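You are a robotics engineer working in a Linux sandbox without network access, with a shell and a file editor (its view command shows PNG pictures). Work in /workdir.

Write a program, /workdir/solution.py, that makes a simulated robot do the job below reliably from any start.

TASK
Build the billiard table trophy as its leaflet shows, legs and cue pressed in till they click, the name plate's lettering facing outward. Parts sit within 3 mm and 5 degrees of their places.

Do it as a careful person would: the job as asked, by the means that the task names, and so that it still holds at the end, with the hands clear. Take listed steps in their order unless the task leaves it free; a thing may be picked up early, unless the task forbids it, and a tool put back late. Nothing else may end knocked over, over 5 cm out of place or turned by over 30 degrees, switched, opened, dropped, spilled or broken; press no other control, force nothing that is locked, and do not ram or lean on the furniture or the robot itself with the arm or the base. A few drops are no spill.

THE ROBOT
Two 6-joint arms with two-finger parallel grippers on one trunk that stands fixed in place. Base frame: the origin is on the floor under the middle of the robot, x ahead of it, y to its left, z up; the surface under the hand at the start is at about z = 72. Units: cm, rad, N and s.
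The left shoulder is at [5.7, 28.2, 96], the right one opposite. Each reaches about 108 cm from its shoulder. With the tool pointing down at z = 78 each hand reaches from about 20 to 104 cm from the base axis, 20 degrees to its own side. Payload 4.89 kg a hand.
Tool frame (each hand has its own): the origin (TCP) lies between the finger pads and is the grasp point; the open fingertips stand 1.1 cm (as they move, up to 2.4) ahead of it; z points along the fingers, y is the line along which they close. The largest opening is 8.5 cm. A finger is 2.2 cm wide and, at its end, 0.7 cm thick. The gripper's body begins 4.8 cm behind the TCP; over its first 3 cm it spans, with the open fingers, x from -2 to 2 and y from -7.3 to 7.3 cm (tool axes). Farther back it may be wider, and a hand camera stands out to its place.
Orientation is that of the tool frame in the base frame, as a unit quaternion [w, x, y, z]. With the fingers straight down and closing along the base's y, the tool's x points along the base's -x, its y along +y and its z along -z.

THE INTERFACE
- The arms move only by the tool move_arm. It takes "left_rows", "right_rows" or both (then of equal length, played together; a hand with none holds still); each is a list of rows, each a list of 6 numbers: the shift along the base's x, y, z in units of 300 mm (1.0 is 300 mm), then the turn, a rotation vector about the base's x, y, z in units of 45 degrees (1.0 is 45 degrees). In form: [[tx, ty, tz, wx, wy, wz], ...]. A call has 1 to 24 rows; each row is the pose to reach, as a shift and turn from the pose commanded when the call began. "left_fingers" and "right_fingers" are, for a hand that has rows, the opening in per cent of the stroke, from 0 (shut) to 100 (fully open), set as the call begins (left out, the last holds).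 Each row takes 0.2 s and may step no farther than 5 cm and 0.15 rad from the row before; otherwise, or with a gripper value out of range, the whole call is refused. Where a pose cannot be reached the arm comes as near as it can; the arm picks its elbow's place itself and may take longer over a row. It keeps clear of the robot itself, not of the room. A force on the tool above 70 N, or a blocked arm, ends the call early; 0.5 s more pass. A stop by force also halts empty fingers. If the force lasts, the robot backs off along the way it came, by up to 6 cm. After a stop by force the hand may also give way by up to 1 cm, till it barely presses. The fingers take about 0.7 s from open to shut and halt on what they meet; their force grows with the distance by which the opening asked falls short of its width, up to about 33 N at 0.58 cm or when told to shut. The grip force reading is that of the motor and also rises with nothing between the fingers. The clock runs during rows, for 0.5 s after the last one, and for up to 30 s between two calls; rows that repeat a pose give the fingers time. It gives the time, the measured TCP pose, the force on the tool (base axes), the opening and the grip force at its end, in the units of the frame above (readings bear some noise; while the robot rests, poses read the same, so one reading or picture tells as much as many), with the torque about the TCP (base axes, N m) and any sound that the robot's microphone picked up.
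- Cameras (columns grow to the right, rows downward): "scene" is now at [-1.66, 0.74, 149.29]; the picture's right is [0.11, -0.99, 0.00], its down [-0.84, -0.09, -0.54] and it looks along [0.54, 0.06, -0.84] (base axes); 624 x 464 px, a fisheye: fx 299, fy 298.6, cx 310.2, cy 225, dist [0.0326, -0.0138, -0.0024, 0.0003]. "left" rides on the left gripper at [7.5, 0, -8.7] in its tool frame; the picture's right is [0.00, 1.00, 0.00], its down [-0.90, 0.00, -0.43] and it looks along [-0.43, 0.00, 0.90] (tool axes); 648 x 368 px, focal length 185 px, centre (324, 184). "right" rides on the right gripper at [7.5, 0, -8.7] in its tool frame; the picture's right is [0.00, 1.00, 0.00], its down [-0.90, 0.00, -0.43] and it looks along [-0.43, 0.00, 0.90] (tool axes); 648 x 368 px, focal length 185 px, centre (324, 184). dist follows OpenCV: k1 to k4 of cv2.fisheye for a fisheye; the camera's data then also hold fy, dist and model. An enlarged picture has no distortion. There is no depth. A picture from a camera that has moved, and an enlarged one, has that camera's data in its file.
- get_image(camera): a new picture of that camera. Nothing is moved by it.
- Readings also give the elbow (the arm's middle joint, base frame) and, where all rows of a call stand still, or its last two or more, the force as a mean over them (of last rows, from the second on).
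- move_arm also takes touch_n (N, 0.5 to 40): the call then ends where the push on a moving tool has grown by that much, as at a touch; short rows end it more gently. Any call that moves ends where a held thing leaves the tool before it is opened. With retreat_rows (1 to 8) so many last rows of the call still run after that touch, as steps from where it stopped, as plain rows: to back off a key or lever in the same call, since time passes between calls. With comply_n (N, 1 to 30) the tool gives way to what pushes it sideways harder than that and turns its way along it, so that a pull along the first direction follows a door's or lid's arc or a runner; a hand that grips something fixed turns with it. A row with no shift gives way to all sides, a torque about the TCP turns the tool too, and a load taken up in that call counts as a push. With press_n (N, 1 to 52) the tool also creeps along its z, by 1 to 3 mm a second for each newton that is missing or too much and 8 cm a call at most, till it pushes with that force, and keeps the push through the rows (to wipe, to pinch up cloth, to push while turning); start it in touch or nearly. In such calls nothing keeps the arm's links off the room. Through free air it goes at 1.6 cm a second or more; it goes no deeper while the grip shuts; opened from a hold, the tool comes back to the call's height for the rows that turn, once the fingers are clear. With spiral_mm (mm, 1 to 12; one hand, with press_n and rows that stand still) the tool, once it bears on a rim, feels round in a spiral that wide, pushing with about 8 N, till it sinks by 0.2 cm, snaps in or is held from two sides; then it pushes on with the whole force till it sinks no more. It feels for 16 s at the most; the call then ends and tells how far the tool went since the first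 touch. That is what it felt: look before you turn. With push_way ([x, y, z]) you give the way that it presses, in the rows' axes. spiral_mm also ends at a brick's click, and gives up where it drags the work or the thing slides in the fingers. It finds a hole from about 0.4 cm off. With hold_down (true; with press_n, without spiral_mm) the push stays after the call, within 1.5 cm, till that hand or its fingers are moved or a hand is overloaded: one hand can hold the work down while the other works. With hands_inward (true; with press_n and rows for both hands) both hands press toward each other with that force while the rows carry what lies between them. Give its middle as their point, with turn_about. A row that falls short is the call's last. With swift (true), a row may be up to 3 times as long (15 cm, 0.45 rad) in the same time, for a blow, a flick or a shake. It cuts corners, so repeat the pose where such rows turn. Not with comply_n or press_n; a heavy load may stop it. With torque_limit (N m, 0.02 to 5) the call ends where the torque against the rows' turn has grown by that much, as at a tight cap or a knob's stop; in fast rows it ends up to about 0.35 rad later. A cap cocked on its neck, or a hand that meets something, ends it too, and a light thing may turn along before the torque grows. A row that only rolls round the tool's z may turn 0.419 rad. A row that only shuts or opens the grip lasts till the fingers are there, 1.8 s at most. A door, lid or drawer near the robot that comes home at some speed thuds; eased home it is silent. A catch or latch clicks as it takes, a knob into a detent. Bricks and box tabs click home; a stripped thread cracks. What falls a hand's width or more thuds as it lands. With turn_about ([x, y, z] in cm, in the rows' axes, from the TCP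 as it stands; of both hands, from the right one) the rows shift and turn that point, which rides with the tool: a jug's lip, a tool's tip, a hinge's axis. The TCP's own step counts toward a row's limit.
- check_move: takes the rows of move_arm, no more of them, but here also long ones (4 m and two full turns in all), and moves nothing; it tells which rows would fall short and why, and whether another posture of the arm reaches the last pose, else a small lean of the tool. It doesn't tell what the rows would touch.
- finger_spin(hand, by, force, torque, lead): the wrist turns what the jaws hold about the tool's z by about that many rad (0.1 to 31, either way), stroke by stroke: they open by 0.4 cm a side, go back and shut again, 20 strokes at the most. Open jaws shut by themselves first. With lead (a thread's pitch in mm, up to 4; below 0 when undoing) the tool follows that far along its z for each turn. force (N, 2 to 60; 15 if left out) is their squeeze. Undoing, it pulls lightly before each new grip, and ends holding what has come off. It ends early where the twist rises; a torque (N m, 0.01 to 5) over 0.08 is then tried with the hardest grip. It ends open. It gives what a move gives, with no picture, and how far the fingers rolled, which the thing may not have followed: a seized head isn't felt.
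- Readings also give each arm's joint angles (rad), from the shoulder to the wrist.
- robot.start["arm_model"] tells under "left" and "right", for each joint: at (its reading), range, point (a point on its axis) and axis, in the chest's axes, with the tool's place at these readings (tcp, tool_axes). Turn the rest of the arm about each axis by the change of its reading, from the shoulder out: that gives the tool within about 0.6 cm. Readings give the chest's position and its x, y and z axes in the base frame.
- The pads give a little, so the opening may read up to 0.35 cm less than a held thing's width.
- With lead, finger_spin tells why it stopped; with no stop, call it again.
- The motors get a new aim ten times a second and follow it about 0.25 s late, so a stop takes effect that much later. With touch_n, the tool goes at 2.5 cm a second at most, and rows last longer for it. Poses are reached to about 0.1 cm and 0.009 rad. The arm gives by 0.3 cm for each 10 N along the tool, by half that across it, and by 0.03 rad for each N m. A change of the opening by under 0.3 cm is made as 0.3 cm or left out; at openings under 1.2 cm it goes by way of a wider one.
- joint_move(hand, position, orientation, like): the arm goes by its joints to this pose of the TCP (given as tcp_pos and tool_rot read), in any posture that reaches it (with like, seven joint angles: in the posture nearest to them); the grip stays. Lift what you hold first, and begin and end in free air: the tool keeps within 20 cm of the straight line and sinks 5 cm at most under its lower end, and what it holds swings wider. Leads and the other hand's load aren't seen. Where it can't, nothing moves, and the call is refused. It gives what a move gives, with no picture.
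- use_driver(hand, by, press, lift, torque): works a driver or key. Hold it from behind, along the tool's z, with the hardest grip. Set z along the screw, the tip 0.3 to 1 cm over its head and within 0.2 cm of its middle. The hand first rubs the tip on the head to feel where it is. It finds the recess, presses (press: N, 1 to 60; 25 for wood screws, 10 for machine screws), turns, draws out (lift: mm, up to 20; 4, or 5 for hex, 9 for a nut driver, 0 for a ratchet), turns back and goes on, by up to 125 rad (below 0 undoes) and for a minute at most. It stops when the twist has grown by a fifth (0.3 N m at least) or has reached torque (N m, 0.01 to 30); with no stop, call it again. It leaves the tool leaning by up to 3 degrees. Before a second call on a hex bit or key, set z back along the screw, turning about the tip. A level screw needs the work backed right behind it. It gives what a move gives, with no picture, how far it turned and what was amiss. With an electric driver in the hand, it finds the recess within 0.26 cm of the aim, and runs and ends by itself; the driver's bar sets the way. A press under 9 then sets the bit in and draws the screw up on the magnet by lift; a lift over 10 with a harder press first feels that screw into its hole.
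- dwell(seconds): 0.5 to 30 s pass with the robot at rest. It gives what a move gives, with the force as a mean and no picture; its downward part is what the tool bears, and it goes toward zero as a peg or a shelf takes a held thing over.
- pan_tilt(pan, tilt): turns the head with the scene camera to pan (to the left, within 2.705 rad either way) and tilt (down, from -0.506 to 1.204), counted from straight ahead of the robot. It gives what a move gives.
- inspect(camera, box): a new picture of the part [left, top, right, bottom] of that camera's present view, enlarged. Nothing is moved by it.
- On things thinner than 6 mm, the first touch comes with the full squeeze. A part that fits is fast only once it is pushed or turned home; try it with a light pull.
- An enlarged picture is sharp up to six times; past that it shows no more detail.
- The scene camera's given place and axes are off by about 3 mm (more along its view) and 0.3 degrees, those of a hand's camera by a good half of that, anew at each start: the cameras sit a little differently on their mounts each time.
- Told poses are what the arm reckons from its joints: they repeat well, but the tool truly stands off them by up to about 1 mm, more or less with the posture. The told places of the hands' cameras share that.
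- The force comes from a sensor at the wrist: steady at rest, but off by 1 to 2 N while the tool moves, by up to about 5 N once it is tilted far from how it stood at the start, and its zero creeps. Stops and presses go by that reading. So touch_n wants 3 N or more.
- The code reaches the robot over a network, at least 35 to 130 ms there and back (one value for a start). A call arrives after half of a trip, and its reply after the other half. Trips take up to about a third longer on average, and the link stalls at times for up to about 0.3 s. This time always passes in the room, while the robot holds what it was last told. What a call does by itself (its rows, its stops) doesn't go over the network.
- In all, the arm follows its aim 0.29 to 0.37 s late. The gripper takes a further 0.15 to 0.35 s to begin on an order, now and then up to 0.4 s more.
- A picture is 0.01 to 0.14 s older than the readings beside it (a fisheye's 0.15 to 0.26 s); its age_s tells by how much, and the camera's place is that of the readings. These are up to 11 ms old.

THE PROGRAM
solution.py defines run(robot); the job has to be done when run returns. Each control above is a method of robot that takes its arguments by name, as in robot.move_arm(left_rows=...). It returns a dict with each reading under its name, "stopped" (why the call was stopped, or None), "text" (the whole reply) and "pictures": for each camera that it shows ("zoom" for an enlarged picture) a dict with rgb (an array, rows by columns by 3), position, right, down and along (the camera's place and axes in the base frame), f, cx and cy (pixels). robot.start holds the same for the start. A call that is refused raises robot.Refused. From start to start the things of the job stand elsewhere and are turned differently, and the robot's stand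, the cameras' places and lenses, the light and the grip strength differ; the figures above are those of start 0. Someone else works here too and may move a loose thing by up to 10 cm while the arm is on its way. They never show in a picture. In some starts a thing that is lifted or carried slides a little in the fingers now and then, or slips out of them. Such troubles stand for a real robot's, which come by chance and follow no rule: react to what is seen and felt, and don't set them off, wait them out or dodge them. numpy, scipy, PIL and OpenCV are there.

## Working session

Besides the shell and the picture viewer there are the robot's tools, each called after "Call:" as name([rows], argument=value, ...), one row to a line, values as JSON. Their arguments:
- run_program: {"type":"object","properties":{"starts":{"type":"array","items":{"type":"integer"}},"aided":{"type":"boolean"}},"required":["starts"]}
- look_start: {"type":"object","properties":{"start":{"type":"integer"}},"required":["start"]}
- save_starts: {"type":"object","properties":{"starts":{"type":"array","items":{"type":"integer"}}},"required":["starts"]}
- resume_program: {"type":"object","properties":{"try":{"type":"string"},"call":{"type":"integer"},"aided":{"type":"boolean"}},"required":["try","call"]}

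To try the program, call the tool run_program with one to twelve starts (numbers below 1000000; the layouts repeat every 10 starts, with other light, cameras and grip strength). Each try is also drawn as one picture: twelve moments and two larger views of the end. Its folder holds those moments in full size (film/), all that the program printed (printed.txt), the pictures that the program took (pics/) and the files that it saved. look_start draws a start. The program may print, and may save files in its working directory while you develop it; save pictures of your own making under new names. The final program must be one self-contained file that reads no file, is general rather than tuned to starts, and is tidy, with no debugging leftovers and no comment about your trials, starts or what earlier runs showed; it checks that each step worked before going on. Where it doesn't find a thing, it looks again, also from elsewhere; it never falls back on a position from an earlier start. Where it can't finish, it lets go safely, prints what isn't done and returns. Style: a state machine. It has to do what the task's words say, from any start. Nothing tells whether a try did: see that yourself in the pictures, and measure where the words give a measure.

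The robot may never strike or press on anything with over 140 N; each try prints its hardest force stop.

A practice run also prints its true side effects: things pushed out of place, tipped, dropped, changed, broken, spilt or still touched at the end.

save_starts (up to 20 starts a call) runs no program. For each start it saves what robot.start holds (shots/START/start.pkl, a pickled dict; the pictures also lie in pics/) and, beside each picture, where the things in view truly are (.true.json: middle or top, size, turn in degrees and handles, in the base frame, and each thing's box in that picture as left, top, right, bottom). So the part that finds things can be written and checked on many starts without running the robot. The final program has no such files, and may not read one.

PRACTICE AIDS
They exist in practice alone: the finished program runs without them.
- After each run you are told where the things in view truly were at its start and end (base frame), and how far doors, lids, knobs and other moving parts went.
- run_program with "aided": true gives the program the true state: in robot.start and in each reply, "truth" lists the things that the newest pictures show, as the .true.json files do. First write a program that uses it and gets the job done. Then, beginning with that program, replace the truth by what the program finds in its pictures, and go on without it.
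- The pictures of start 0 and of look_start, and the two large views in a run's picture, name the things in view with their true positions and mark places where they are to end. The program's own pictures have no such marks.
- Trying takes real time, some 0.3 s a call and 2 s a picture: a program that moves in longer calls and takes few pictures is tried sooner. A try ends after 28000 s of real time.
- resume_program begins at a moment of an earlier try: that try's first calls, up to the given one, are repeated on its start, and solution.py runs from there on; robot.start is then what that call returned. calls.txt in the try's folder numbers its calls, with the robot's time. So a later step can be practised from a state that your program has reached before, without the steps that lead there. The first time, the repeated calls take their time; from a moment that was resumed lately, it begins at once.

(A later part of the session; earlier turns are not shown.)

View /tmp/m.png

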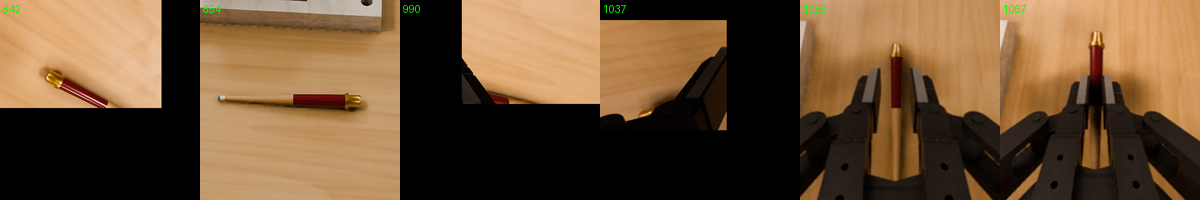

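```bash
cd /workdir; ls; wc -l src/*; cat src/a_head.py src/b_shapes.py
```

```text
__pycache__
at.py
build.sh
dbg.py
devlib.py
e1.py
e2.py
e3.py
e4.py
e5.py
e6.py
ed.py
exp.py
faults
gmm.py
mc.py
montage.py
odd.py
ov.py
pics
pv.py
resume.py
resume.txt
runs
shapefit.py
shots
sim.py
solution.py
src
st.py
start0
t1.py
t10.py
t11.py
t12.py
t13.py
t14.py
t15.py
t16.py
t17.py
t18.py
t19.py
t2.py
t20.py
t21.py
t22.py
t23.py
t24.py
t25.py
t26.py
t27.py
t28.py
t3.py
t4.py
t5.py
t6.py
t7.py
t8.py
t9.py
t9.sh
train.py
v
xlib.py
    92 src/a_head.py
   337 src/b_shapes.py
   288 src/c_vision.py
   231 src/d_find.py
   100 src/e_world.py
   259 src/f_arm.py
   353 src/g_plan.py
    50 src/h_steps.py
   644 src/i_build.py
  2354 total
"""Builds the billiard table trophy with two arms.

Lengths are in cm and angles in rad.  A pose is a 4 x 4 matrix.  Every thing on the bench has a
small solid model; the models are found in the pictures by colour and fitted to the edges there,
and the same models tell which grips and paths are free.
"""
from dataclasses import dataclass, field
from enum import Enum, auto
from functools import cached_property, lru_cache
from itertools import groupby, product, takewhile

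import cv2
import numpy as np
from scipy.ndimage import maximum_filter1d
from scipy.optimize import least_squares, linprog
from scipy.spatial.transform import Rotation

BENCH_Z = 72.0
X, Y, Z = np.eye(3)
deg = np.radians
CLOCK, KEEP = [0, 0], [0]  # DBG
import time, pickle  # DBG
np.set_printoptions(precision=2, suppress=True, linewidth=200)  # DBG
def note(*a): open('log.txt', 'a').write('%3d %5.1f ' % (CLOCK[1], CLOCK[0]) + ' '.join('%.2f' % x if isinstance(x, (float, np.floating)) else ps(x) if getattr(x, 'shape', 0) == (4, 4) else str(x) for x in a) + '\n')  # DBG
def ps(T): return '(%.2f %.2f %.2f | %.1f %.1f %.1f)' % (*T[:3, 3], *Rotation.from_matrix(T[:3, :3]).as_euler('xyz', degrees=True))  # DBG


# ---------------------------------------------------------------------------- poses

def pose(place=(0, 0, 0), turn=(0, 0, 0)):
    """The pose with this place and this rotation vector."""
    T = np.eye(4)
    T[:3, :3] = Rotation.from_rotvec(turn).as_matrix()
    T[:3, 3] = place
    return T


def flat(x, y, z, yaw=0.0):
    return pose((x, y, z), (0, 0, yaw))


def inv(T):
    out = np.eye(4)
    out[:3, :3] = T[:3, :3].T
    out[:3, 3] = -T[:3, :3].T @ T[:3, 3]
    return out


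def carry(T, points):
    return np.asarray(points, float) @ T[:3, :3].T + T[:3, 3]


def turn_of(T):
    return Rotation.from_matrix(T[:3, :3]).as_rotvec()


def yaw_of(T):
    return np.arctan2(T[1, 0], T[0, 0])


def shifted(T, shift):
    return pose(shift) @ T


def raised(T, height):
    return shifted(T, height * Z)


def unit(v):
    v = np.asarray(v, float)
    return v / np.maximum(np.linalg.norm(v, axis=-1, keepdims=True), 1e-9)


def dot(a, b):
    return np.einsum('...k,...k->...', a, b)


def gap_between(A, B):
    """Distance and angle between two poses."""
    return np.linalg.norm(A[:3, 3] - B[:3, 3]), np.linalg.norm(turn_of(A @ inv(B)))


def change_between(A, B):
    """How far two poses differ, as the shift of a point some way out."""
    return np.dot(gap_between(A, B), [1, 8])


def frange(low, high, step):
    """Evenly spread values from low to high, no farther apart than step."""
    return np.linspace(low, high, int(np.ceil(abs(high - low) / step - 1e-9)) + 1)


# ---------------------------------------------------------------------------- solid models

BENCH, BLUE, WOOD, BLACK, BRASS, PALE, RED, IVORY, GREEN = range(9)
BOX, ROUND, SPHERE = range(3)


class Solids:
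    """Boxes, cylinders and spheres, kept in arrays for distances and lines of sight."""

    def __init__(self, poses=(), halves=(), kinds=()):
        self.poses = np.reshape(poses, (-1, 4, 4))
        self.halves = np.reshape(halves, (-1, 3))
        self.kinds = np.asarray(kinds, int)

    def __add__(self, other):
        return Solids(np.concatenate([self.poses, other.poses]), np.vstack([self.halves, other.halves]),
                      np.concatenate([self.kinds, other.kinds]))

    def at(self, T):
        return Solids(T @ self.poses, self.halves, self.kinds)

    def only(self, keep):
        return Solids(self.poses[keep], self.halves[keep], self.kinds[keep])

    def local(self, points):
        return (points[None] - self.poses[:, None, :3, 3]) @ self.poses[:, :3, :3]

    def distances(self, points):
        """Signed distance of each point (columns) from each solid (rows)."""
        q = np.abs(self.local(points))
        turned, ball = self.kinds == ROUND, self.kinds == SPHERE
        q[turned, :, 0], q[turned, :, 1] = np.hypot(q[turned, :, 0], q[turned, :, 1]), -99
        q[ball, :, 0], q[ball, :, 1:] = np.linalg.norm(q[ball], axis=2), -99
        q -= self.halves[:, None]
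        inside = np.minimum(np.maximum(np.maximum(q[..., 0], q[..., 1]), q[..., 2]), 0)
        np.maximum(q, 0, out=q)
        return np.sqrt(dot(q, q)) + inside

    @cached_property
    def bounds(self):
        extent = np.einsum('nij,nj->ni', np.abs(self.poses[:, :3, :3]), self.halves)
        return self.poses[:, :3, 3] - extent, self.poses[:, :3, 3] + extent

    def clearance(self, balls, most=2.0):
        """The least room between the solids and the balls (rows of middle and radius), up to most."""
        points, reach = balls[:, :3], balls[:, 3:] + most
        low, high = self.bounds
        some = np.flatnonzero(np.all((low < (points + reach).max(0)) & (high > (points - reach).min(0)), axis=1))
        close = np.ones((len(some), len(points)), bool)
        for k in range(3):
            close &= (low[some, k, None] < points[:, k] + reach[:, 0]) & (high[some, k, None] > points[:, k] - reach[:, 0])
        if not close.any():
            return most
        balls = balls[close.any(0)]
        return min(most, (self.only(some[close.any(1)]).distances(balls[:, :3]) - balls[:, 3]).min())

    def near(self, point, reach):
        return self.only(self.distances(np.array([point]))[:, 0] < reach)

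    def hide(self, points, eye, shrink=0.05):
        """Which of the points are hidden from the eye."""
        start = self.local(points)
        ray = self.local(eye[None]) - start + 1e-9
        half = self.halves[:, None] - shrink
        a, b = (-half - start) / ray, (half - start) / ray
        enter, leave = np.minimum(a, b).max(2), np.maximum(a, b).min(2)
        for kind, axes in ((ROUND, 2), (SPHERE, 3)):
            k = self.kinds == kind
            s, r = start[k, :, :axes], ray[k, :, :axes]
            middle = -dot(s, r) / dot(r, r)
            chord = middle ** 2 - (dot(s, s) - half[k, :, 0] ** 2) / dot(r, r)
            chord = np.sign(chord) * np.sqrt(np.abs(chord))
            enter[k], leave[k] = np.maximum(enter[k], middle - chord), np.minimum(leave[k], middle + chord)
        return (np.maximum(enter, 0) < np.minimum(leave, 1)).any(0)


class Shape:
    """A thing's model: its solids, the edges that a camera can see, and points of its skin.

    A row of `edges` holds a point, the edge's direction, the normals of the two faces that meet
    there and their colour.  A row of `skin` holds a point, its normal and its colour.
    """

    def __init__(self, spacing=0.3):
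        self.spacing = spacing
        self.solids = Solids()
        self.edges = np.zeros((0, 13))
        self.skin = np.zeros((0, 7))
        self.cones = np.zeros((0, 6))
        self.radius = None

    @staticmethod
    def rows(points, *columns):
        return np.hstack([points] + [np.broadcast_to(c, (len(points), np.shape(c)[-1])) for c in columns])

    def add_edges(self, points, along, normal_a, normal_b, colour):
        self.edges = np.vstack([self.edges, self.rows(points, along, normal_a, normal_b, [colour])])

    def add_skin(self, points, normal, colour):
        self.skin = np.vstack([self.skin, self.rows(points, normal, [colour])])

    def middles(self, half, step):
        count = max(1, int(round(2 * half / step)))
        return ((np.arange(count) + 0.5) / count * 2 - 1) * half

    def box(self, xs, ys, zs, colour, frame=np.eye(4), solid=True):
        low, high = np.transpose([xs, ys, zs])
        T, half = frame @ pose((low + high) / 2), (high - low) / 2
        axes, middle = T[:3, :3].T, T[:3, 3]
        for i, j, k in ((0, 1, 2), (1, 2, 0), (2, 0, 1)):
            line = middle + self.middles(half[i], self.spacing)[:, None] * axes[i]
            for a in (-1, 1):
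                for b in (-1, 1):
                    points = line + a * half[j] * axes[j] + b * half[k] * axes[k]
                    self.add_edges(points, axes[i], a * axes[j], b * axes[k], colour)
            u, v = np.meshgrid(self.middles(half[j], 2 * self.spacing), self.middles(half[k], 2 * self.spacing))
            face = middle + u.reshape(-1, 1) * axes[j] + v.reshape(-1, 1) * axes[k]
            for a in (-1, 1):
                self.add_skin(face + a * half[i] * axes[i], a * axes[i], colour)
        if solid:
            self.solids += Solids(T, half, [BOX])
        return self

    def ring(self, radius):
        angles = self.middles(np.pi, min(0.55, self.spacing / radius))
        return np.column_stack([np.cos(angles), np.sin(angles), 0 * angles])

    def lathe(self, x, y, profile, colour):
        """A turned body on an upright axis; the profile lists (z, radius) from below."""
        foot = np.array([x, y, 0.0])
        slopes = [(r1 - r0) / (z1 - z0) for (z0, r0), (z1, r1) in zip(profile, profile[1:])]
        for i, (z, r) in enumerate(profile):
            out = self.ring(r)
            below = unit(out - slopes[i - 1] * Z) if i else -Z + 0 * out
            above = unit(out - slopes[i] * Z) if i < len(slopes) else Z + 0 * out
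            if above[0, 2] > below[0, 2]:
                self.add_edges(foot + z * Z + r * out, np.cross(Z, out), below, above, colour)
        for (z0, r0), (z1, r1), slope in zip(profile, profile[1:], slopes):
            for z in (z0 + z1) / 2 + self.middles((z1 - z0) / 2, self.spacing):
                r = r0 + slope * (z - z0)
                out = self.ring(r)[::2]
                self.cones = np.vstack([self.cones, (x, y, z, r, slope, colour)])
                self.add_skin(foot + z * Z + r * out, unit(out - slope * Z), colour)
            count = int(abs(r1 - r0) / 0.16) + 1
            for share in (np.arange(count) + 0.5) / count:
                r = r0 + (r1 - r0) * share
                self.solids += Solids(pose((x, y, z0 + (z1 - z0) * share)), (r, r, (z1 - z0) / 2 / count), [ROUND])
        return self

    def spot(self, x, y, z, radius, colour):
        """A hole or a dot in a face of this colour that looks up."""
        out, middle = self.ring(radius), np.array([x, y, z])
        self.add_edges(middle + radius * out, np.cross(Z, out), Z, Z - 0.01 * out, colour)
        self.skin = self.skin[np.linalg.norm(self.skin[:, :3] - middle, axis=1) > radius + 0.1]
        return self

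    def slot(self, y, z, half_length, half_width, colour):
        line = np.array([0, y, z]) + self.middles(half_length, self.spacing)[:, None] * X
        for side in (-1, 1):
            self.add_edges(line + side * half_width * Y, X, Z, Z - 0.01 * side * Y, colour)
            self.add_edges(np.array([[side * half_length, y, z]]), Y, Z, Z - 0.01 * side * X, colour)
        self.skin = self.skin[np.linalg.norm(self.skin[:, None, :3] - line, axis=2).min(1) > half_width + 0.1]
        return self

    def sphere(self, radius, colour):
        self.radius, self.colour = radius, colour
        self.solids += Solids(np.eye(4), [radius] * 3, [SPHERE])
        for z in self.middles(1, 0.25):
            out = self.ring(1)[::2] * np.sqrt(1 - z * z) + z * Z
            self.add_skin(radius * out, out, colour)
        poles = np.vstack([np.eye(3), -np.eye(3)])
        self.add_skin(radius * poles, poles, colour)
        return self

    def add(self, other, T):
        """Takes in another model, standing upright at this pose."""
        for name, ways in (('edges', (3, 6, 9)), ('skin', (3,)), ('cones', ())):
            rows = getattr(other, name).copy()
            rows[:, :3] = carry(T, rows[:, :3])
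            for k in ways:
                rows[:, k:k + 3] = rows[:, k:k + 3] @ T[:3, :3].T
            setattr(self, name, np.vstack([getattr(self, name), rows]))
        self.solids += other.solids.at(T)
        return self

    def done(self):
        """Drops the edges and skin that lie in seams."""
        point, a, b = self.edges[:, :3], self.edges[:, 6:9], self.edges[:, 9:12]
        boxes = self.solids.only(self.solids.kinds == BOX)
        if len(boxes.kinds):
            seam = [boxes.distances(point + 0.05 * side).min(0) < -0.01 for side in (a - b, b - a, a + b)]
            self.edges = self.edges[~np.any(seam, 0)]
            self.skin = self.skin[boxes.distances(self.skin[:, :3] + 0.05 * self.skin[:, 3:6]).min(0) > 0]
        self.points = np.vstack([self.skin[:, :3], self.edges[::2, :3]])
        self.low, self.high = self.points.min(0), self.points.max(0)
        self.middle = (self.low + self.high) / 2
        self.size = np.linalg.norm(self.points - self.middle, axis=1).max()
        return self

    def outline(self, eye):
        """The edges as seen from the eye: rows of point, direction, outward way, colour, weight."""
        if self.radius:
            distance, toward = np.linalg.norm(eye), unit(eye)
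            u = unit(np.cross(toward, [0.3, 0.5, 0.1]))
            out = self.ring(2) @ np.array([u, np.cross(toward, u), toward])
            share = self.radius / distance
            points = self.radius * (share * toward + np.sqrt(1 - share ** 2) * out)
            return self.rows(points, np.cross(toward, out), out, [self.colour], [1])
        point, along, a, b, colour = np.split(self.edges, [3, 6, 9, 12], axis=1)
        sight = unit(eye - point)
        face_a, face_b, sharp = dot(a, sight), dot(b, sight), dot(a, b)
        front, back = np.maximum(face_a, face_b), np.minimum(face_a, face_b)
        marking, crease = sharp > 0.9999, back > 0.05
        weight = np.where(marking, front > 0.2, np.where(crease, 0.3 * (sharp < 0.5), front > 0.0))
        outward = np.where(marking[:, None], unit(b - a), a + b)
        found = [self.rows(point, along, outward, colour, weight[:, None])[weight > 0]]
        x, y, z, r, slope, colour = self.cones.T
        cosine = (r + slope * (eye[2] - z)) / (np.hypot(eye[0] - x, eye[1] - y) + 1e-9)
        for side in (-1, 1):
            angle = np.arctan2(eye[1] - y, eye[0] - x) + side * np.arccos(np.clip(cosine, -1, 1))
            out = np.column_stack([np.cos(angle), np.sin(angle), 0 * angle])
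            points = np.column_stack([x, y, z]) + r[:, None] * out
            rows = self.rows(points, unit(Z + slope[:, None] * out), out, colour[:, None], [1])
            found.append(rows[np.abs(cosine) < 0.98])
        return np.vstack(found)


def pin(top, foot):
    return [(foot, 0.295), (top - 0.15, 0.295), (top, 0.18)]


def both(half):
    return -half, half


def plinth_shape():
    shape = Shape(0.4).box(both(12), both(8.2), (0, PLINTH_TOP), PALE)
    for x, y in LEG_HOLES + [CUE_HOLE]:
        shape.spot(x, y, PLINTH_TOP, 0.6, PALE)
    return shape.slot(SLOT_Y, PLINTH_TOP, 4.05, 0.19, PALE).done()


def holder_shape():
    shape = Shape(0.4).box(both(7.18), both(13.48), (0, HOLDER_TOP), PALE)
    for x, y in HOLDER_LEG_HOLES + HOLDER_BALL_HOLES:
        shape.spot(x, y, HOLDER_TOP, 0.7, PALE)
    return shape.done()


def leg_shape():
    body = [(1.2, 1.07), (1.56, 1.095), (1.92, 0.835), (2.7, 0.915), (3.65, 1.13), (LEG_SHOULDER, 1.14)]
    shape = Shape(0.2).lathe(0, 0, [(0, 0.455), (0.16, 0.58), (1.2, 0.58)], WOOD).lathe(0, 0, body, WOOD)
    return shape.lathe(0, 0, pin(6.2, LEG_SHOULDER), BRASS).done()


def beam_shape():
    shape = Shape().box(both(8.98), both(0.9), (0, BEAM_TOP), BLACK)
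    for side in (-1, 1):
        shape.spot(6.6 * side, 0, BEAM_TOP, 0.36, BLACK).lathe(8.2 * side, 0, pin(3.8, BEAM_TOP), BRASS)
    return shape.lathe(0, 0, pin(2.35, BEAM_TOP), BRASS).done()


def slate_shape(half_width, pin_x, ball_hole):
    shape = Shape().box(both(half_width), both(5.3), (0, 0.9), BLUE).spot(*ball_hole, 0.9, 0.7, BLUE)
    return shape.spot(pin_x, 4.4, 0.9, 0.36, BLUE).spot(pin_x, -4.4, 0.9, 0.36, BLUE).done()


def rail_shape(lower, upper, half_width, cushion, holes, dots):
    """A rail along x with its cushion toward +y."""
    shape = Shape(0.25).box(both(lower), both(half_width), (0, 0.7), WOOD)
    shape.box(both(upper), both(half_width), (0.7, 1.4), WOOD)
    shape.box(both(cushion), (half_width, half_width + 0.4), (0.35, 1.27), BLUE)
    for x in both(holes):
        shape.spot(x, 0, 1.4 if upper > lower else 0.7, 0.36, WOOD)
    for x in dots:
        shape.spot(x, 0, 1.4, 0.12, WOOD)
    return shape.done()


def cue_shape():
    shape = Shape().lathe(0, 0, [(0, 0.455), (0.16, 0.58), (1.2, 0.58)], BRASS).lathe(0, 0, [(1.2, 0.75), (1.5, 0.75)], BRASS)
    shape.lathe(0, 0, [(1.5, 0.59), (6.75, 0.54)], WOOD).lathe(0, 0, [(6.75, 0.54), (13.6, 0.25)], BRASS)
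    return shape.lathe(0, 0, [(13.6, 0.25), (14.1, 0.25)], PALE).lathe(0, 0, [(14.1, 0.24), (14.3, 0.24)], BLUE).done()


def bead_shape(colour):
    return Shape().lathe(0, 0, [(0, 1.4), (0.45, 1.77), (1.35, 1.77), (1.8, 1.4)], colour).spot(0, 0, 1.8, 0.45, colour).done()


def bar_shape():
    shape = Shape(0.5).box(both(9.47), both(2.89), (0, 1.42), WOOD)
    for x in (-6.1, 0, 6.1):
        shape.spot(x, 0, 1.42, 0.36, WOOD)
    return shape.done()


def abacus_shape():
    shape = Shape(0.6).box(both(12), both(4.5), (0, 0.8), PALE).box(both(9.4), both(2.9), (0.8, 2.2), WOOD)
    for x in (-6.1, 0, 6.1):
        shape.lathe(x, 0, [(2.2, 0.35), (19, 0.35)], BENCH)
    return shape.done()


PLINTH_TOP, HOLDER_TOP, LEG_SHOULDER, BEAM_TOP = 2.6, 1.8, 5.2, 1.6
LEG_HOLES = [(-6.6, 5.8), (6.6, 5.8), (-6.6, -3.0), (6.6, -3.0)]
CUE_HOLE, SLOT_Y = (10.4, -6.2), -6.4
HOLDER_LEG_HOLES = [(-3, -11), (3, -11), (-3, -5), (3, -5)]
HOLDER_BALL_HOLES = [(-5.2, 1), (0, 1), (5.2, 1)]

BALLS = ('white ball', 'red ball', 'yellow ball')
TURNED = ('leg', 'cue')
BARS = ('beam', 'short rail', 'long rail')
SHAPES = {
    'plinth': plinth_shape(),
    'holder': holder_shape(),
    'leg': leg_shape(),
    'beam': beam_shape(),
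    'middle slate': slate_shape(2.88, 0, (0, 0)),
    'end slate': slate_shape(2.98, 2.2, (-1.0, -1.4)),
    'short rail': rail_shape(5.29, 3.39, 0.78, 2.99, 4.4, 1.7 * np.arange(-1, 2)),
    'long rail': rail_shape(7.29, 8.99, 0.88, 6.83, 8.2, 1.8 * np.arange(-3, 4)),
    'white ball': Shape().sphere(1.1, IVORY).done(),
    'red ball': Shape().sphere(1.1, RED).done(),
    'yellow ball': Shape().sphere(1.1, BRASS).done(),
    'plate': Shape(0.25).box(both(3.98), both(0.16), (0, 3.78), BRASS).done(),
    'cue': cue_shape(),
    'leaflet': Shape(1.0).box(both(21), (0, 0.3), (0, 29.7), PALE, pose((0, 0, 0.2), (-deg(30), 0, 0))).done(),
    'score board': Shape(0.6).box(both(9.0), both(2.4), (0, 1.95), PALE).box(both(7.7), both(0.2), (1.95, 16.3), GREEN).done(),
    'abacus': abacus_shape(),
    'bar': bar_shape(),
    'nut': Shape().lathe(0, 0, [(0, 1.39), (1, 1.39)], BRASS).spot(0, 0, 1, 0.35, BRASS).done(),
    'white bead': bead_shape(IVORY),
    'red bead': bead_shape(RED),
    'yellow bead': bead_shape(BRASS),
}
```

```bash
cd /workdir; cat src/c_vision.py
```

```text
# ---------------------------------------------------------------------------- pictures

COLOUR_MODEL = np.array([
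    # colour, share, then mean and spread of log(red/green), log(blue/green) and log(green), the bench's being 0
    (BENCH, 0.87, -0.01, 0.01, 0.05, 0.03, 0.05, 0.10),
    (BENCH, 0.13, 0.08, -0.21, -0.18, 0.04, 0.10, 0.13),
    (BLUE, 0.51, -1.12, 0.77, -0.38, 0.14, 0.05, 0.14),
    (BLUE, 0.25, -0.85, 0.65, -0.33, 0.11, 0.05, 0.12),
    (BLUE, 0.24, -0.58, 0.61, -1.16, 0.30, 0.15, 0.41),
    (WOOD, 0.24, 0.26, -0.19, -0.81, 0.05, 0.14, 0.25),
    (WOOD, 0.21, 0.36, -0.58, -0.99, 0.05, 0.25, 0.25),
    (WOOD, 0.18, 0.45, -1.37, -1.25, 0.05, 0.29, 0.29),
    (WOOD, 0.17, 0.12, 0.04, -0.51, 0.06, 0.09, 0.20),
    (WOOD, 0.12, -0.06, 0.20, -0.09, 0.06, 0.06, 0.19),
    (WOOD, 0.08, 0.52, -0.73, -2.02, 0.09, 0.23, 0.25),
    (BLACK, 0.54, -0.05, 0.15, -0.90, 0.04, 0.06, 0.33),
    (BLACK, 0.36, 0.31, -0.69, -1.97, 0.06, 0.12, 0.24),
    (BLACK, 0.10, 0.17, -0.45, -1.43, 0.06, 0.23, 0.30),
    (BRASS, 0.40, 0.14, -1.29, -0.56, 0.04, 0.37, 0.28),
    (BRASS, 0.29, 0.26, -2.13, -0.51, 0.07, 0.47, 0.21),
    (BRASS, 0.21, 0.05, -0.40, -0.26, 0.05, 0.22, 0.34),
    (BRASS, 0.10, 0.29, -1.00, -1.26, 0.08, 0.48, 0.40),
    (PALE, 0.77, -0.17, 0.25, 0.18, 0.03, 0.05, 0.14),
    (PALE, 0.16, 0.09, -0.23, -0.67, 0.06, 0.20, 0.28),
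    (PALE, 0.07, -0.12, 0.16, -0.79, 0.04, 0.07, 0.40),
    (RED, 0.67, 1.61, -0.82, -1.95, 0.39, 0.48, 0.35),
    (RED, 0.33, 0.87, -0.44, -1.09, 0.24, 0.54, 0.34),
    (IVORY, 0.72, -0.14, 0.20, 0.16, 0.04, 0.06, 0.15),
    (IVORY, 0.28, 0.00, -0.04, -0.30, 0.09, 0.19, 0.24),
    (GREEN, 1.00, -0.70, -0.42, -1.60, 0.15, 0.15, 0.30),
])


def colour_table():
    """For each step of red/green, blue/green and brightness, how likely each colour is."""
    steps = np.stack(np.meshgrid(*[np.arange(n) for n in COLOUR_STEPS], indexing='ij'), -1)
    features = (steps / COLOUR_SCALE + COLOUR_LOW).astype(np.float32)
    table = np.zeros(COLOUR_STEPS + (GREEN + 1,), np.float32)
    for colour, share, *figures in COLOUR_MODEL:
        off = (features - figures[:3]) / figures[3:]
        table[..., int(colour)] += share ** 0.5 / np.prod(figures[3:]) * (1 + dot(off, off) / 9) ** -4.5
    return (table / table.max(-1, keepdims=True)) ** 0.4


COLOUR_STEPS, COLOUR_SCALE, COLOUR_LOW = (100, 72, 24), np.array([36, 22, 6.5]), np.array([-1.3, -2.1, -3.0])
COLOUR_TABLE = colour_table()


def bench_colour(rgb):
    """The colour that the bench has in a picture; all other colours are judged against it."""
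    pixels = rgb.reshape(-1, 3) + 4.0
    red, blue = np.log(pixels[:, 0] / pixels[:, 1]), np.log(pixels[:, 2] / pixels[:, 1])
    like = (red > 0.1) & (red < 0.45) & (blue > -0.7) & (blue < -0.15) & (pixels[:, 1] > 90)
    return np.median(pixels[like], axis=0) - 4 if like.sum() > 500 else np.array([185.0, 145.0, 100.0])


def merged(tiles, focal):
    """One picture made of several enlarged parts of the same view."""
    spans = [(np.array([[0, 0], t['rgb'].shape[1::-1]]) - [t['cx'], t['cy']]) * focal / t['f'] for t in tiles]
    low, high = np.floor(np.min(spans, axis=(0, 1))), np.ceil(np.max(spans, axis=(0, 1)))
    size = tuple((high - low).astype(int))
    rgb = np.zeros(size[::-1] + (3,), np.uint8)
    for tile, span in zip(tiles, spans):
        scale = focal / tile['f']
        warp = np.column_stack([scale * np.eye(2), span[0] - low + (scale - 1) / 2])
        cv2.warpAffine(tile['rgb'], warp, size, rgb, cv2.INTER_LINEAR, cv2.BORDER_TRANSPARENT)
    return dict(tiles[0], rgb=rgb, f=focal, cx=-low[0], cy=-low[1])


class View:
    """A pinhole picture and the pose of its camera (x right, y down, z along the view)."""

    def __init__(self, picture, bench, correction=np.eye(4), blockers=Solids()):
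        axes = np.column_stack([picture[name] for name in ('right', 'down', 'along')])
        self.told = pose(picture['position'], Rotation.from_matrix(axes).as_rotvec())
        self.camera = self.told @ correction
        self.focal = picture['f']
        self.centre = np.array([picture['cx'], picture['cy']]) - 0.5
        self.image = cv2.GaussianBlur(picture['rgb'].astype(np.float32), (0, 0), 0.8)
        self.size = np.array(self.image.shape[1::-1])
        self.bench, self.blockers = bench, blockers
        self.id = CLOCK[1]  # DBG

    @cached_property
    def cells(self):
        """Each pixel's row in the table of colours."""
        red, green, blue = cv2.split(np.log(cv2.blur(self.image, (3, 3)) / self.bench.astype(np.float32) + 0.04))
        index = 0
        for feature, low, scale, steps in zip((red - green, blue - green, green), COLOUR_LOW, COLOUR_SCALE, COLOUR_STEPS):
            index = index * steps + np.clip(np.rint((feature - low) * scale), 0, steps - 1).astype(np.int32)
        return index

    def spots(self, pixels):
        return tuple(np.clip(np.rint(pixels[..., k]), 0, self.size[k] - 1).astype(int) for k in (1, 0))

    def match(self, points, colour):
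        """How well the picture shows this colour at these points, from 0 to 1."""
        return self.match_at(self.project(points), colour)

    def match_at(self, pixels, colour):
        return COLOUR_TABLE.reshape(-1, GREEN + 1)[self.cells[self.spots(pixels)], colour] * self.shows(pixels, 0)

    def contrast(self, points, others):
        step = self.image[self.spots(self.project(points))] - self.image[self.spots(self.project(others))]
        return np.minimum(np.sqrt(dot(step, step)) / 50, 1)

    @property
    def eye(self):
        return self.camera[:3, 3]

    def project(self, points):
        q = (points - self.eye) @ self.camera[:3, :3]
        return self.centre + self.focal * q[..., :2] / np.maximum(q[..., 2:], 0.5)

    def shows(self, pixels, margin=3):
        return np.all((pixels > margin) & (pixels < self.size - 1 - margin), axis=-1)

    def on_level(self, pixel, z):
        ray = self.camera[:3, :3] @ np.append((np.asarray(pixel) - self.centre) / self.focal, 1)
        return self.eye + ray * (z - self.eye[2]) / ray[2]

    def sample(self, image, pixels):
        pixels = pixels.astype(np.float32)
        return cv2.remap(image, pixels[..., 0], pixels[..., 1], cv2.INTER_LINEAR, borderMode=cv2.BORDER_REPLICATE)


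@dataclass
class Fit:
    """A model's fitted pose, the share of its edges found there, and the pose's uncertainty."""
    pose: np.ndarray
    quality: float = 0.0
    seen: float = 0.0
    error: np.ndarray = field(default_factory=lambda: np.full(6, np.inf))
    marks: list = field(default_factory=list)


class EdgeSearch:
    """The edges of a model at one pose, and how sharply the pictures change across each of them."""
    STEP = 0.5
    BIAS = 0.5          # px by which blur moves the sharpest edge toward its dark side

    def __init__(self, shape, T, views, blockers, frame, reach):
        parts = [self.gather(shape, T, view, blockers, frame) for view in views]
        self.views, self.parts = views, parts
        self.rates = np.vstack([p['rates'] for p in parts])
        self.weight = np.concatenate([p['weight'] for p in parts])
        self.whole = max(p['whole'] for p in parts)
        self.count = len(self.weight)
        if self.count:
            self.spread = np.linalg.norm(self.rates * reach, axis=1)
            half = int(np.clip(2.5 * np.percentile(self.spread, 90) + 5, 6, 90) / self.STEP)
            self.offsets = np.arange(-half, half + 1) * self.STEP
            profiles = [self.profiles(view, part) for view, part in zip(views, parts) if len(part['weight'])]
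            self.strength, self.lean, self.suited = np.concatenate(profiles, axis=1)

    @staticmethod
    def gather(shape, T, view, blockers, frame):
        eye = carry(inv(T), view.eye)
        rows = shape.outline(eye)
        if not shape.radius:
            rows = rows[~shape.solids.hide(rows[:, :3] + 0.12 * unit(eye - rows[:, :3]), eye)]
        whole = rows[:, 10].sum()
        points = carry(T, rows[:, :3])
        keep = view.shows(view.project(points), 5)
        beside = points + 0.1 * unit(rows[:, 6:9]) @ T[:3, :3].T
        keep[keep] = ~(blockers + view.blockers).hide(beside[keep] + 0.05 * unit(view.eye - points[keep]), view.eye, 0)
        rows, points = rows[keep], points[keep]
        pixels = view.project(points)
        along, outward = (view.project(points + 0.01 * rows[:, k:k + 3] @ T[:3, :3].T) - pixels for k in (3, 6))
        normal = unit(along)[:, ::-1] * [1, -1]
        normal *= np.where(dot(normal, outward) < 0, -1, 1)[:, None]
        pull = np.column_stack([dot(normal, view.project(points + 0.01 * axis) - pixels) * 100 for axis in np.eye(3)])
        rates = np.hstack([pull @ frame[:3, :3], np.cross(points - frame[:3, 3], pull) @ frame[:3, :3]])
        return dict(points=points, pixels=pixels, normal=normal, rates=rates, colour=rows[:, 9].astype(int),
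                    weight=rows[:, 10], plain=rows[:, 10] < 1, whole=whole)

    def profiles(self, view, part):
        normal = part['normal'][:, None]
        line = part['pixels'][:, None] + self.offsets[None, :, None] * normal
        across = normal[..., ::-1] * [1, -1]
        colours = sum(view.sample(view.image, line + k * across) for k in (-1.5, 0, 1.5)) / 3
        change, lean = np.zeros((2,) + line.shape[:2])
        change[:, 2:-2] = np.linalg.norm(colours[:, 4:] - colours[:, :-4], axis=2)
        light = colours.sum(2) + 15
        lean[:, 4:-4] = (light[:, :-8] - light[:, 8:]) / (light[:, :-8] + light[:, 8:])
        own = view.match_at(line, part['colour'][:, None])
        suited = (0.3 + 0.7 * np.roll(own, 6, axis=1)) * (1 - 0.35 * np.roll(own, -6, axis=1))
        return change / (change + 18) * view.shows(line, 1), lean, np.where(part['plain'][:, None], 1, suited)

    def scores(self, steps, slack):
        """How well each of these changes of the pose puts the model's edges on those of the pictures."""
        width = max(1, int(round(slack / self.STEP)))
        table = cv2.blur(maximum_filter1d(self.strength * self.suited, width + 1, axis=1), (width | 1, 1))
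        index = np.rint(steps @ self.rates.T / self.STEP).astype(int) + len(self.offsets) // 2
        return table[np.arange(self.count), np.clip(index, 0, len(self.offsets) - 1)] @ self.weight

    def best_step(self, reach, rng):
        """A search by chance over the changes of pose, narrowed round the best ones."""
        centres, width = np.zeros((1, 6)), 1.0
        spread = np.median(self.spread)
        while True:
            count = 2500 if width == 1 else 800
            steps = np.vstack([centres, centres[rng.integers(len(centres), size=count)]
                               + rng.normal(size=(count, 6)) * reach * width])
            score = self.scores(steps, 0.35 * width * spread) / self.weight.sum()
            score -= 0.004 * np.sum((steps / reach) ** 2, axis=1)
            centres = steps[np.argsort(-score)[:12]]
            if width * spread < 1.5:
                return centres[0]
            width *= 0.45

    def nearest(self, step, window):
        """For each edge, the offset and strength of the best mark near where this step puts it."""
        s, rows = self.strength, np.arange(self.count)
        peak = np.zeros(s.shape, bool)
        peak[:, 1:-1] = (s[:, 1:-1] >= s[:, :-2]) & (s[:, 1:-1] > s[:, 2:])
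        merit = peak * s * np.exp(-0.5 * ((self.offsets - (self.rates @ step)[:, None]) / window) ** 2)
        k = np.clip(merit.argmax(1), 1, s.shape[1] - 2)
        left, middle, right = s[rows, k - 1], s[rows, k], s[rows, k + 1]
        fine = np.clip((left - right) / np.minimum(2 * (left - 2 * middle + right), -1e-9), -0.5, 0.5)
        return self.offsets[k] + fine * self.STEP - self.BIAS * self.lean[rows, k], middle * (merit.max(1) > 0)


def fit_shape(shape, guess, views, sigma, blockers=Solids(), frame=None, rounds=3):
    """Fits a model to the pictures, starting from a guess.

    sigma tells how far off the guess may be, along and about the axes of frame.
    """
    if frame is None:
        frame = pose(carry(guess, shape.middle))
    sigma = np.maximum(sigma, 1e-5)
    rng = np.random.default_rng(0)
    total = np.zeros(6)

    def moved(change):
        return frame @ pose(change[:3], change[3:]) @ inv(frame) @ guess

    for turn in range(rounds):
        reach = sigma * (1, 0.25, 0.0)[min(turn, 2)] + 1e-6
        edges = EdgeSearch(shape, moved(total), views, blockers, frame @ pose(total[:3]), reach)
        if edges.count < 8:
            return Fit(guess)
        step = edges.best_step(reach, rng) if turn < 2 else np.zeros(6)
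        for window in (3.0, 2.0, 1.5, 1.2):
            offsets, strength = edges.nearest(step, window)
            for _ in range(2):
                miss = offsets - edges.rates @ step
                weight = edges.weight * np.clip(strength / 0.6, 0, 1) ** 2 / (1 + (2 * miss / window) ** 2) ** 2
                trust = weight / (0.5 ** 2 * max(1, weight.sum() / 60))
                pull = edges.rates.T * trust
                if shape.radius:        # a ball's outline swells or shrinks with the light, so its size tells little
                    pull -= np.outer(pull.sum(1), trust) / (trust.sum() + 1)
                    miss -= np.clip(np.median(miss), -1.5, 1.5)
                normal = pull @ edges.rates + np.diag(sigma ** -2)
                step = np.linalg.solve(normal, pull @ offsets - total / sigma ** 2)
        total += step
    found = np.clip((strength - 0.2) / 0.25, 0, 1) * np.exp(-0.5 * (miss / 1.3) ** 2)
    marks, first = [], 0
    for part in edges.parts:
        rows = slice(first, first + len(part['weight']))
        marks.append((carry(inv(moved(total - step)), part['points']), part['pixels'] + offsets[rows, None] * part['normal'],
                      part['normal'], weight[rows]))
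        first = rows.stop
    seen = min(1.0, edges.weight.sum() / edges.whole)
    if views[0].focal != 1400: pickle.dump(dict(call=CLOCK[1], views=[(v.id, v.camera, v.bench, vars(v.blockers)) for v in views], kind=next((k for k, s in SHAPES.items() if s is shape), getattr(shape, 'tag', '?')), guess=guess, pose=moved(total), sigma=sigma, frame=frame, blockers=vars(blockers)), open('fits.pkl', 'ab')) if KEEP[0] else 0  # DBG
    return Fit(moved(total), found @ edges.weight / edges.weight.sum(), seen, np.sqrt(np.diag(np.linalg.inv(normal))), marks)


def camera_error(views, fits):
    """How a hand's camera truly sits, and the plinth's pose, from the plinth's edges in several views."""
    start = fits[0].pose
    sigma = np.array([0.2] * 3 + [0.004] * 3 + [1, 1, 0.05, 0.002, 0.002, 0.1] + [0.03] * 3 * len(views))
    start = flat(*start[:2, 3], BENCH_Z, yaw_of(start))

    def misses(values):
        error, plinth, drifts = pose(*values[:6].reshape(2, 3)), start @ pose(*values[6:12].reshape(2, 3)), values[12:].reshape(-1, 3)
        rows = [values / sigma]
        for view, fit, drift in zip(views, fits, drifts):
            points, pixels, normals, weights = fit.marks[0]
            view.camera = shifted(view.told, drift) @ error
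            rows.append(dot(view.project(carry(plinth, points)) - pixels, normals) * np.sqrt(60 * weights / weights.sum()) / 0.5)
        return np.concatenate(rows)

    values = least_squares(misses, 0 * sigma, x_scale=sigma).x
    note('  drifts', values[12:], 'cost', np.sum(misses(values) ** 2))  # DBG
    return pose(*values[:6].reshape(2, 3)), start @ pose(*values[6:12].reshape(2, 3))
```

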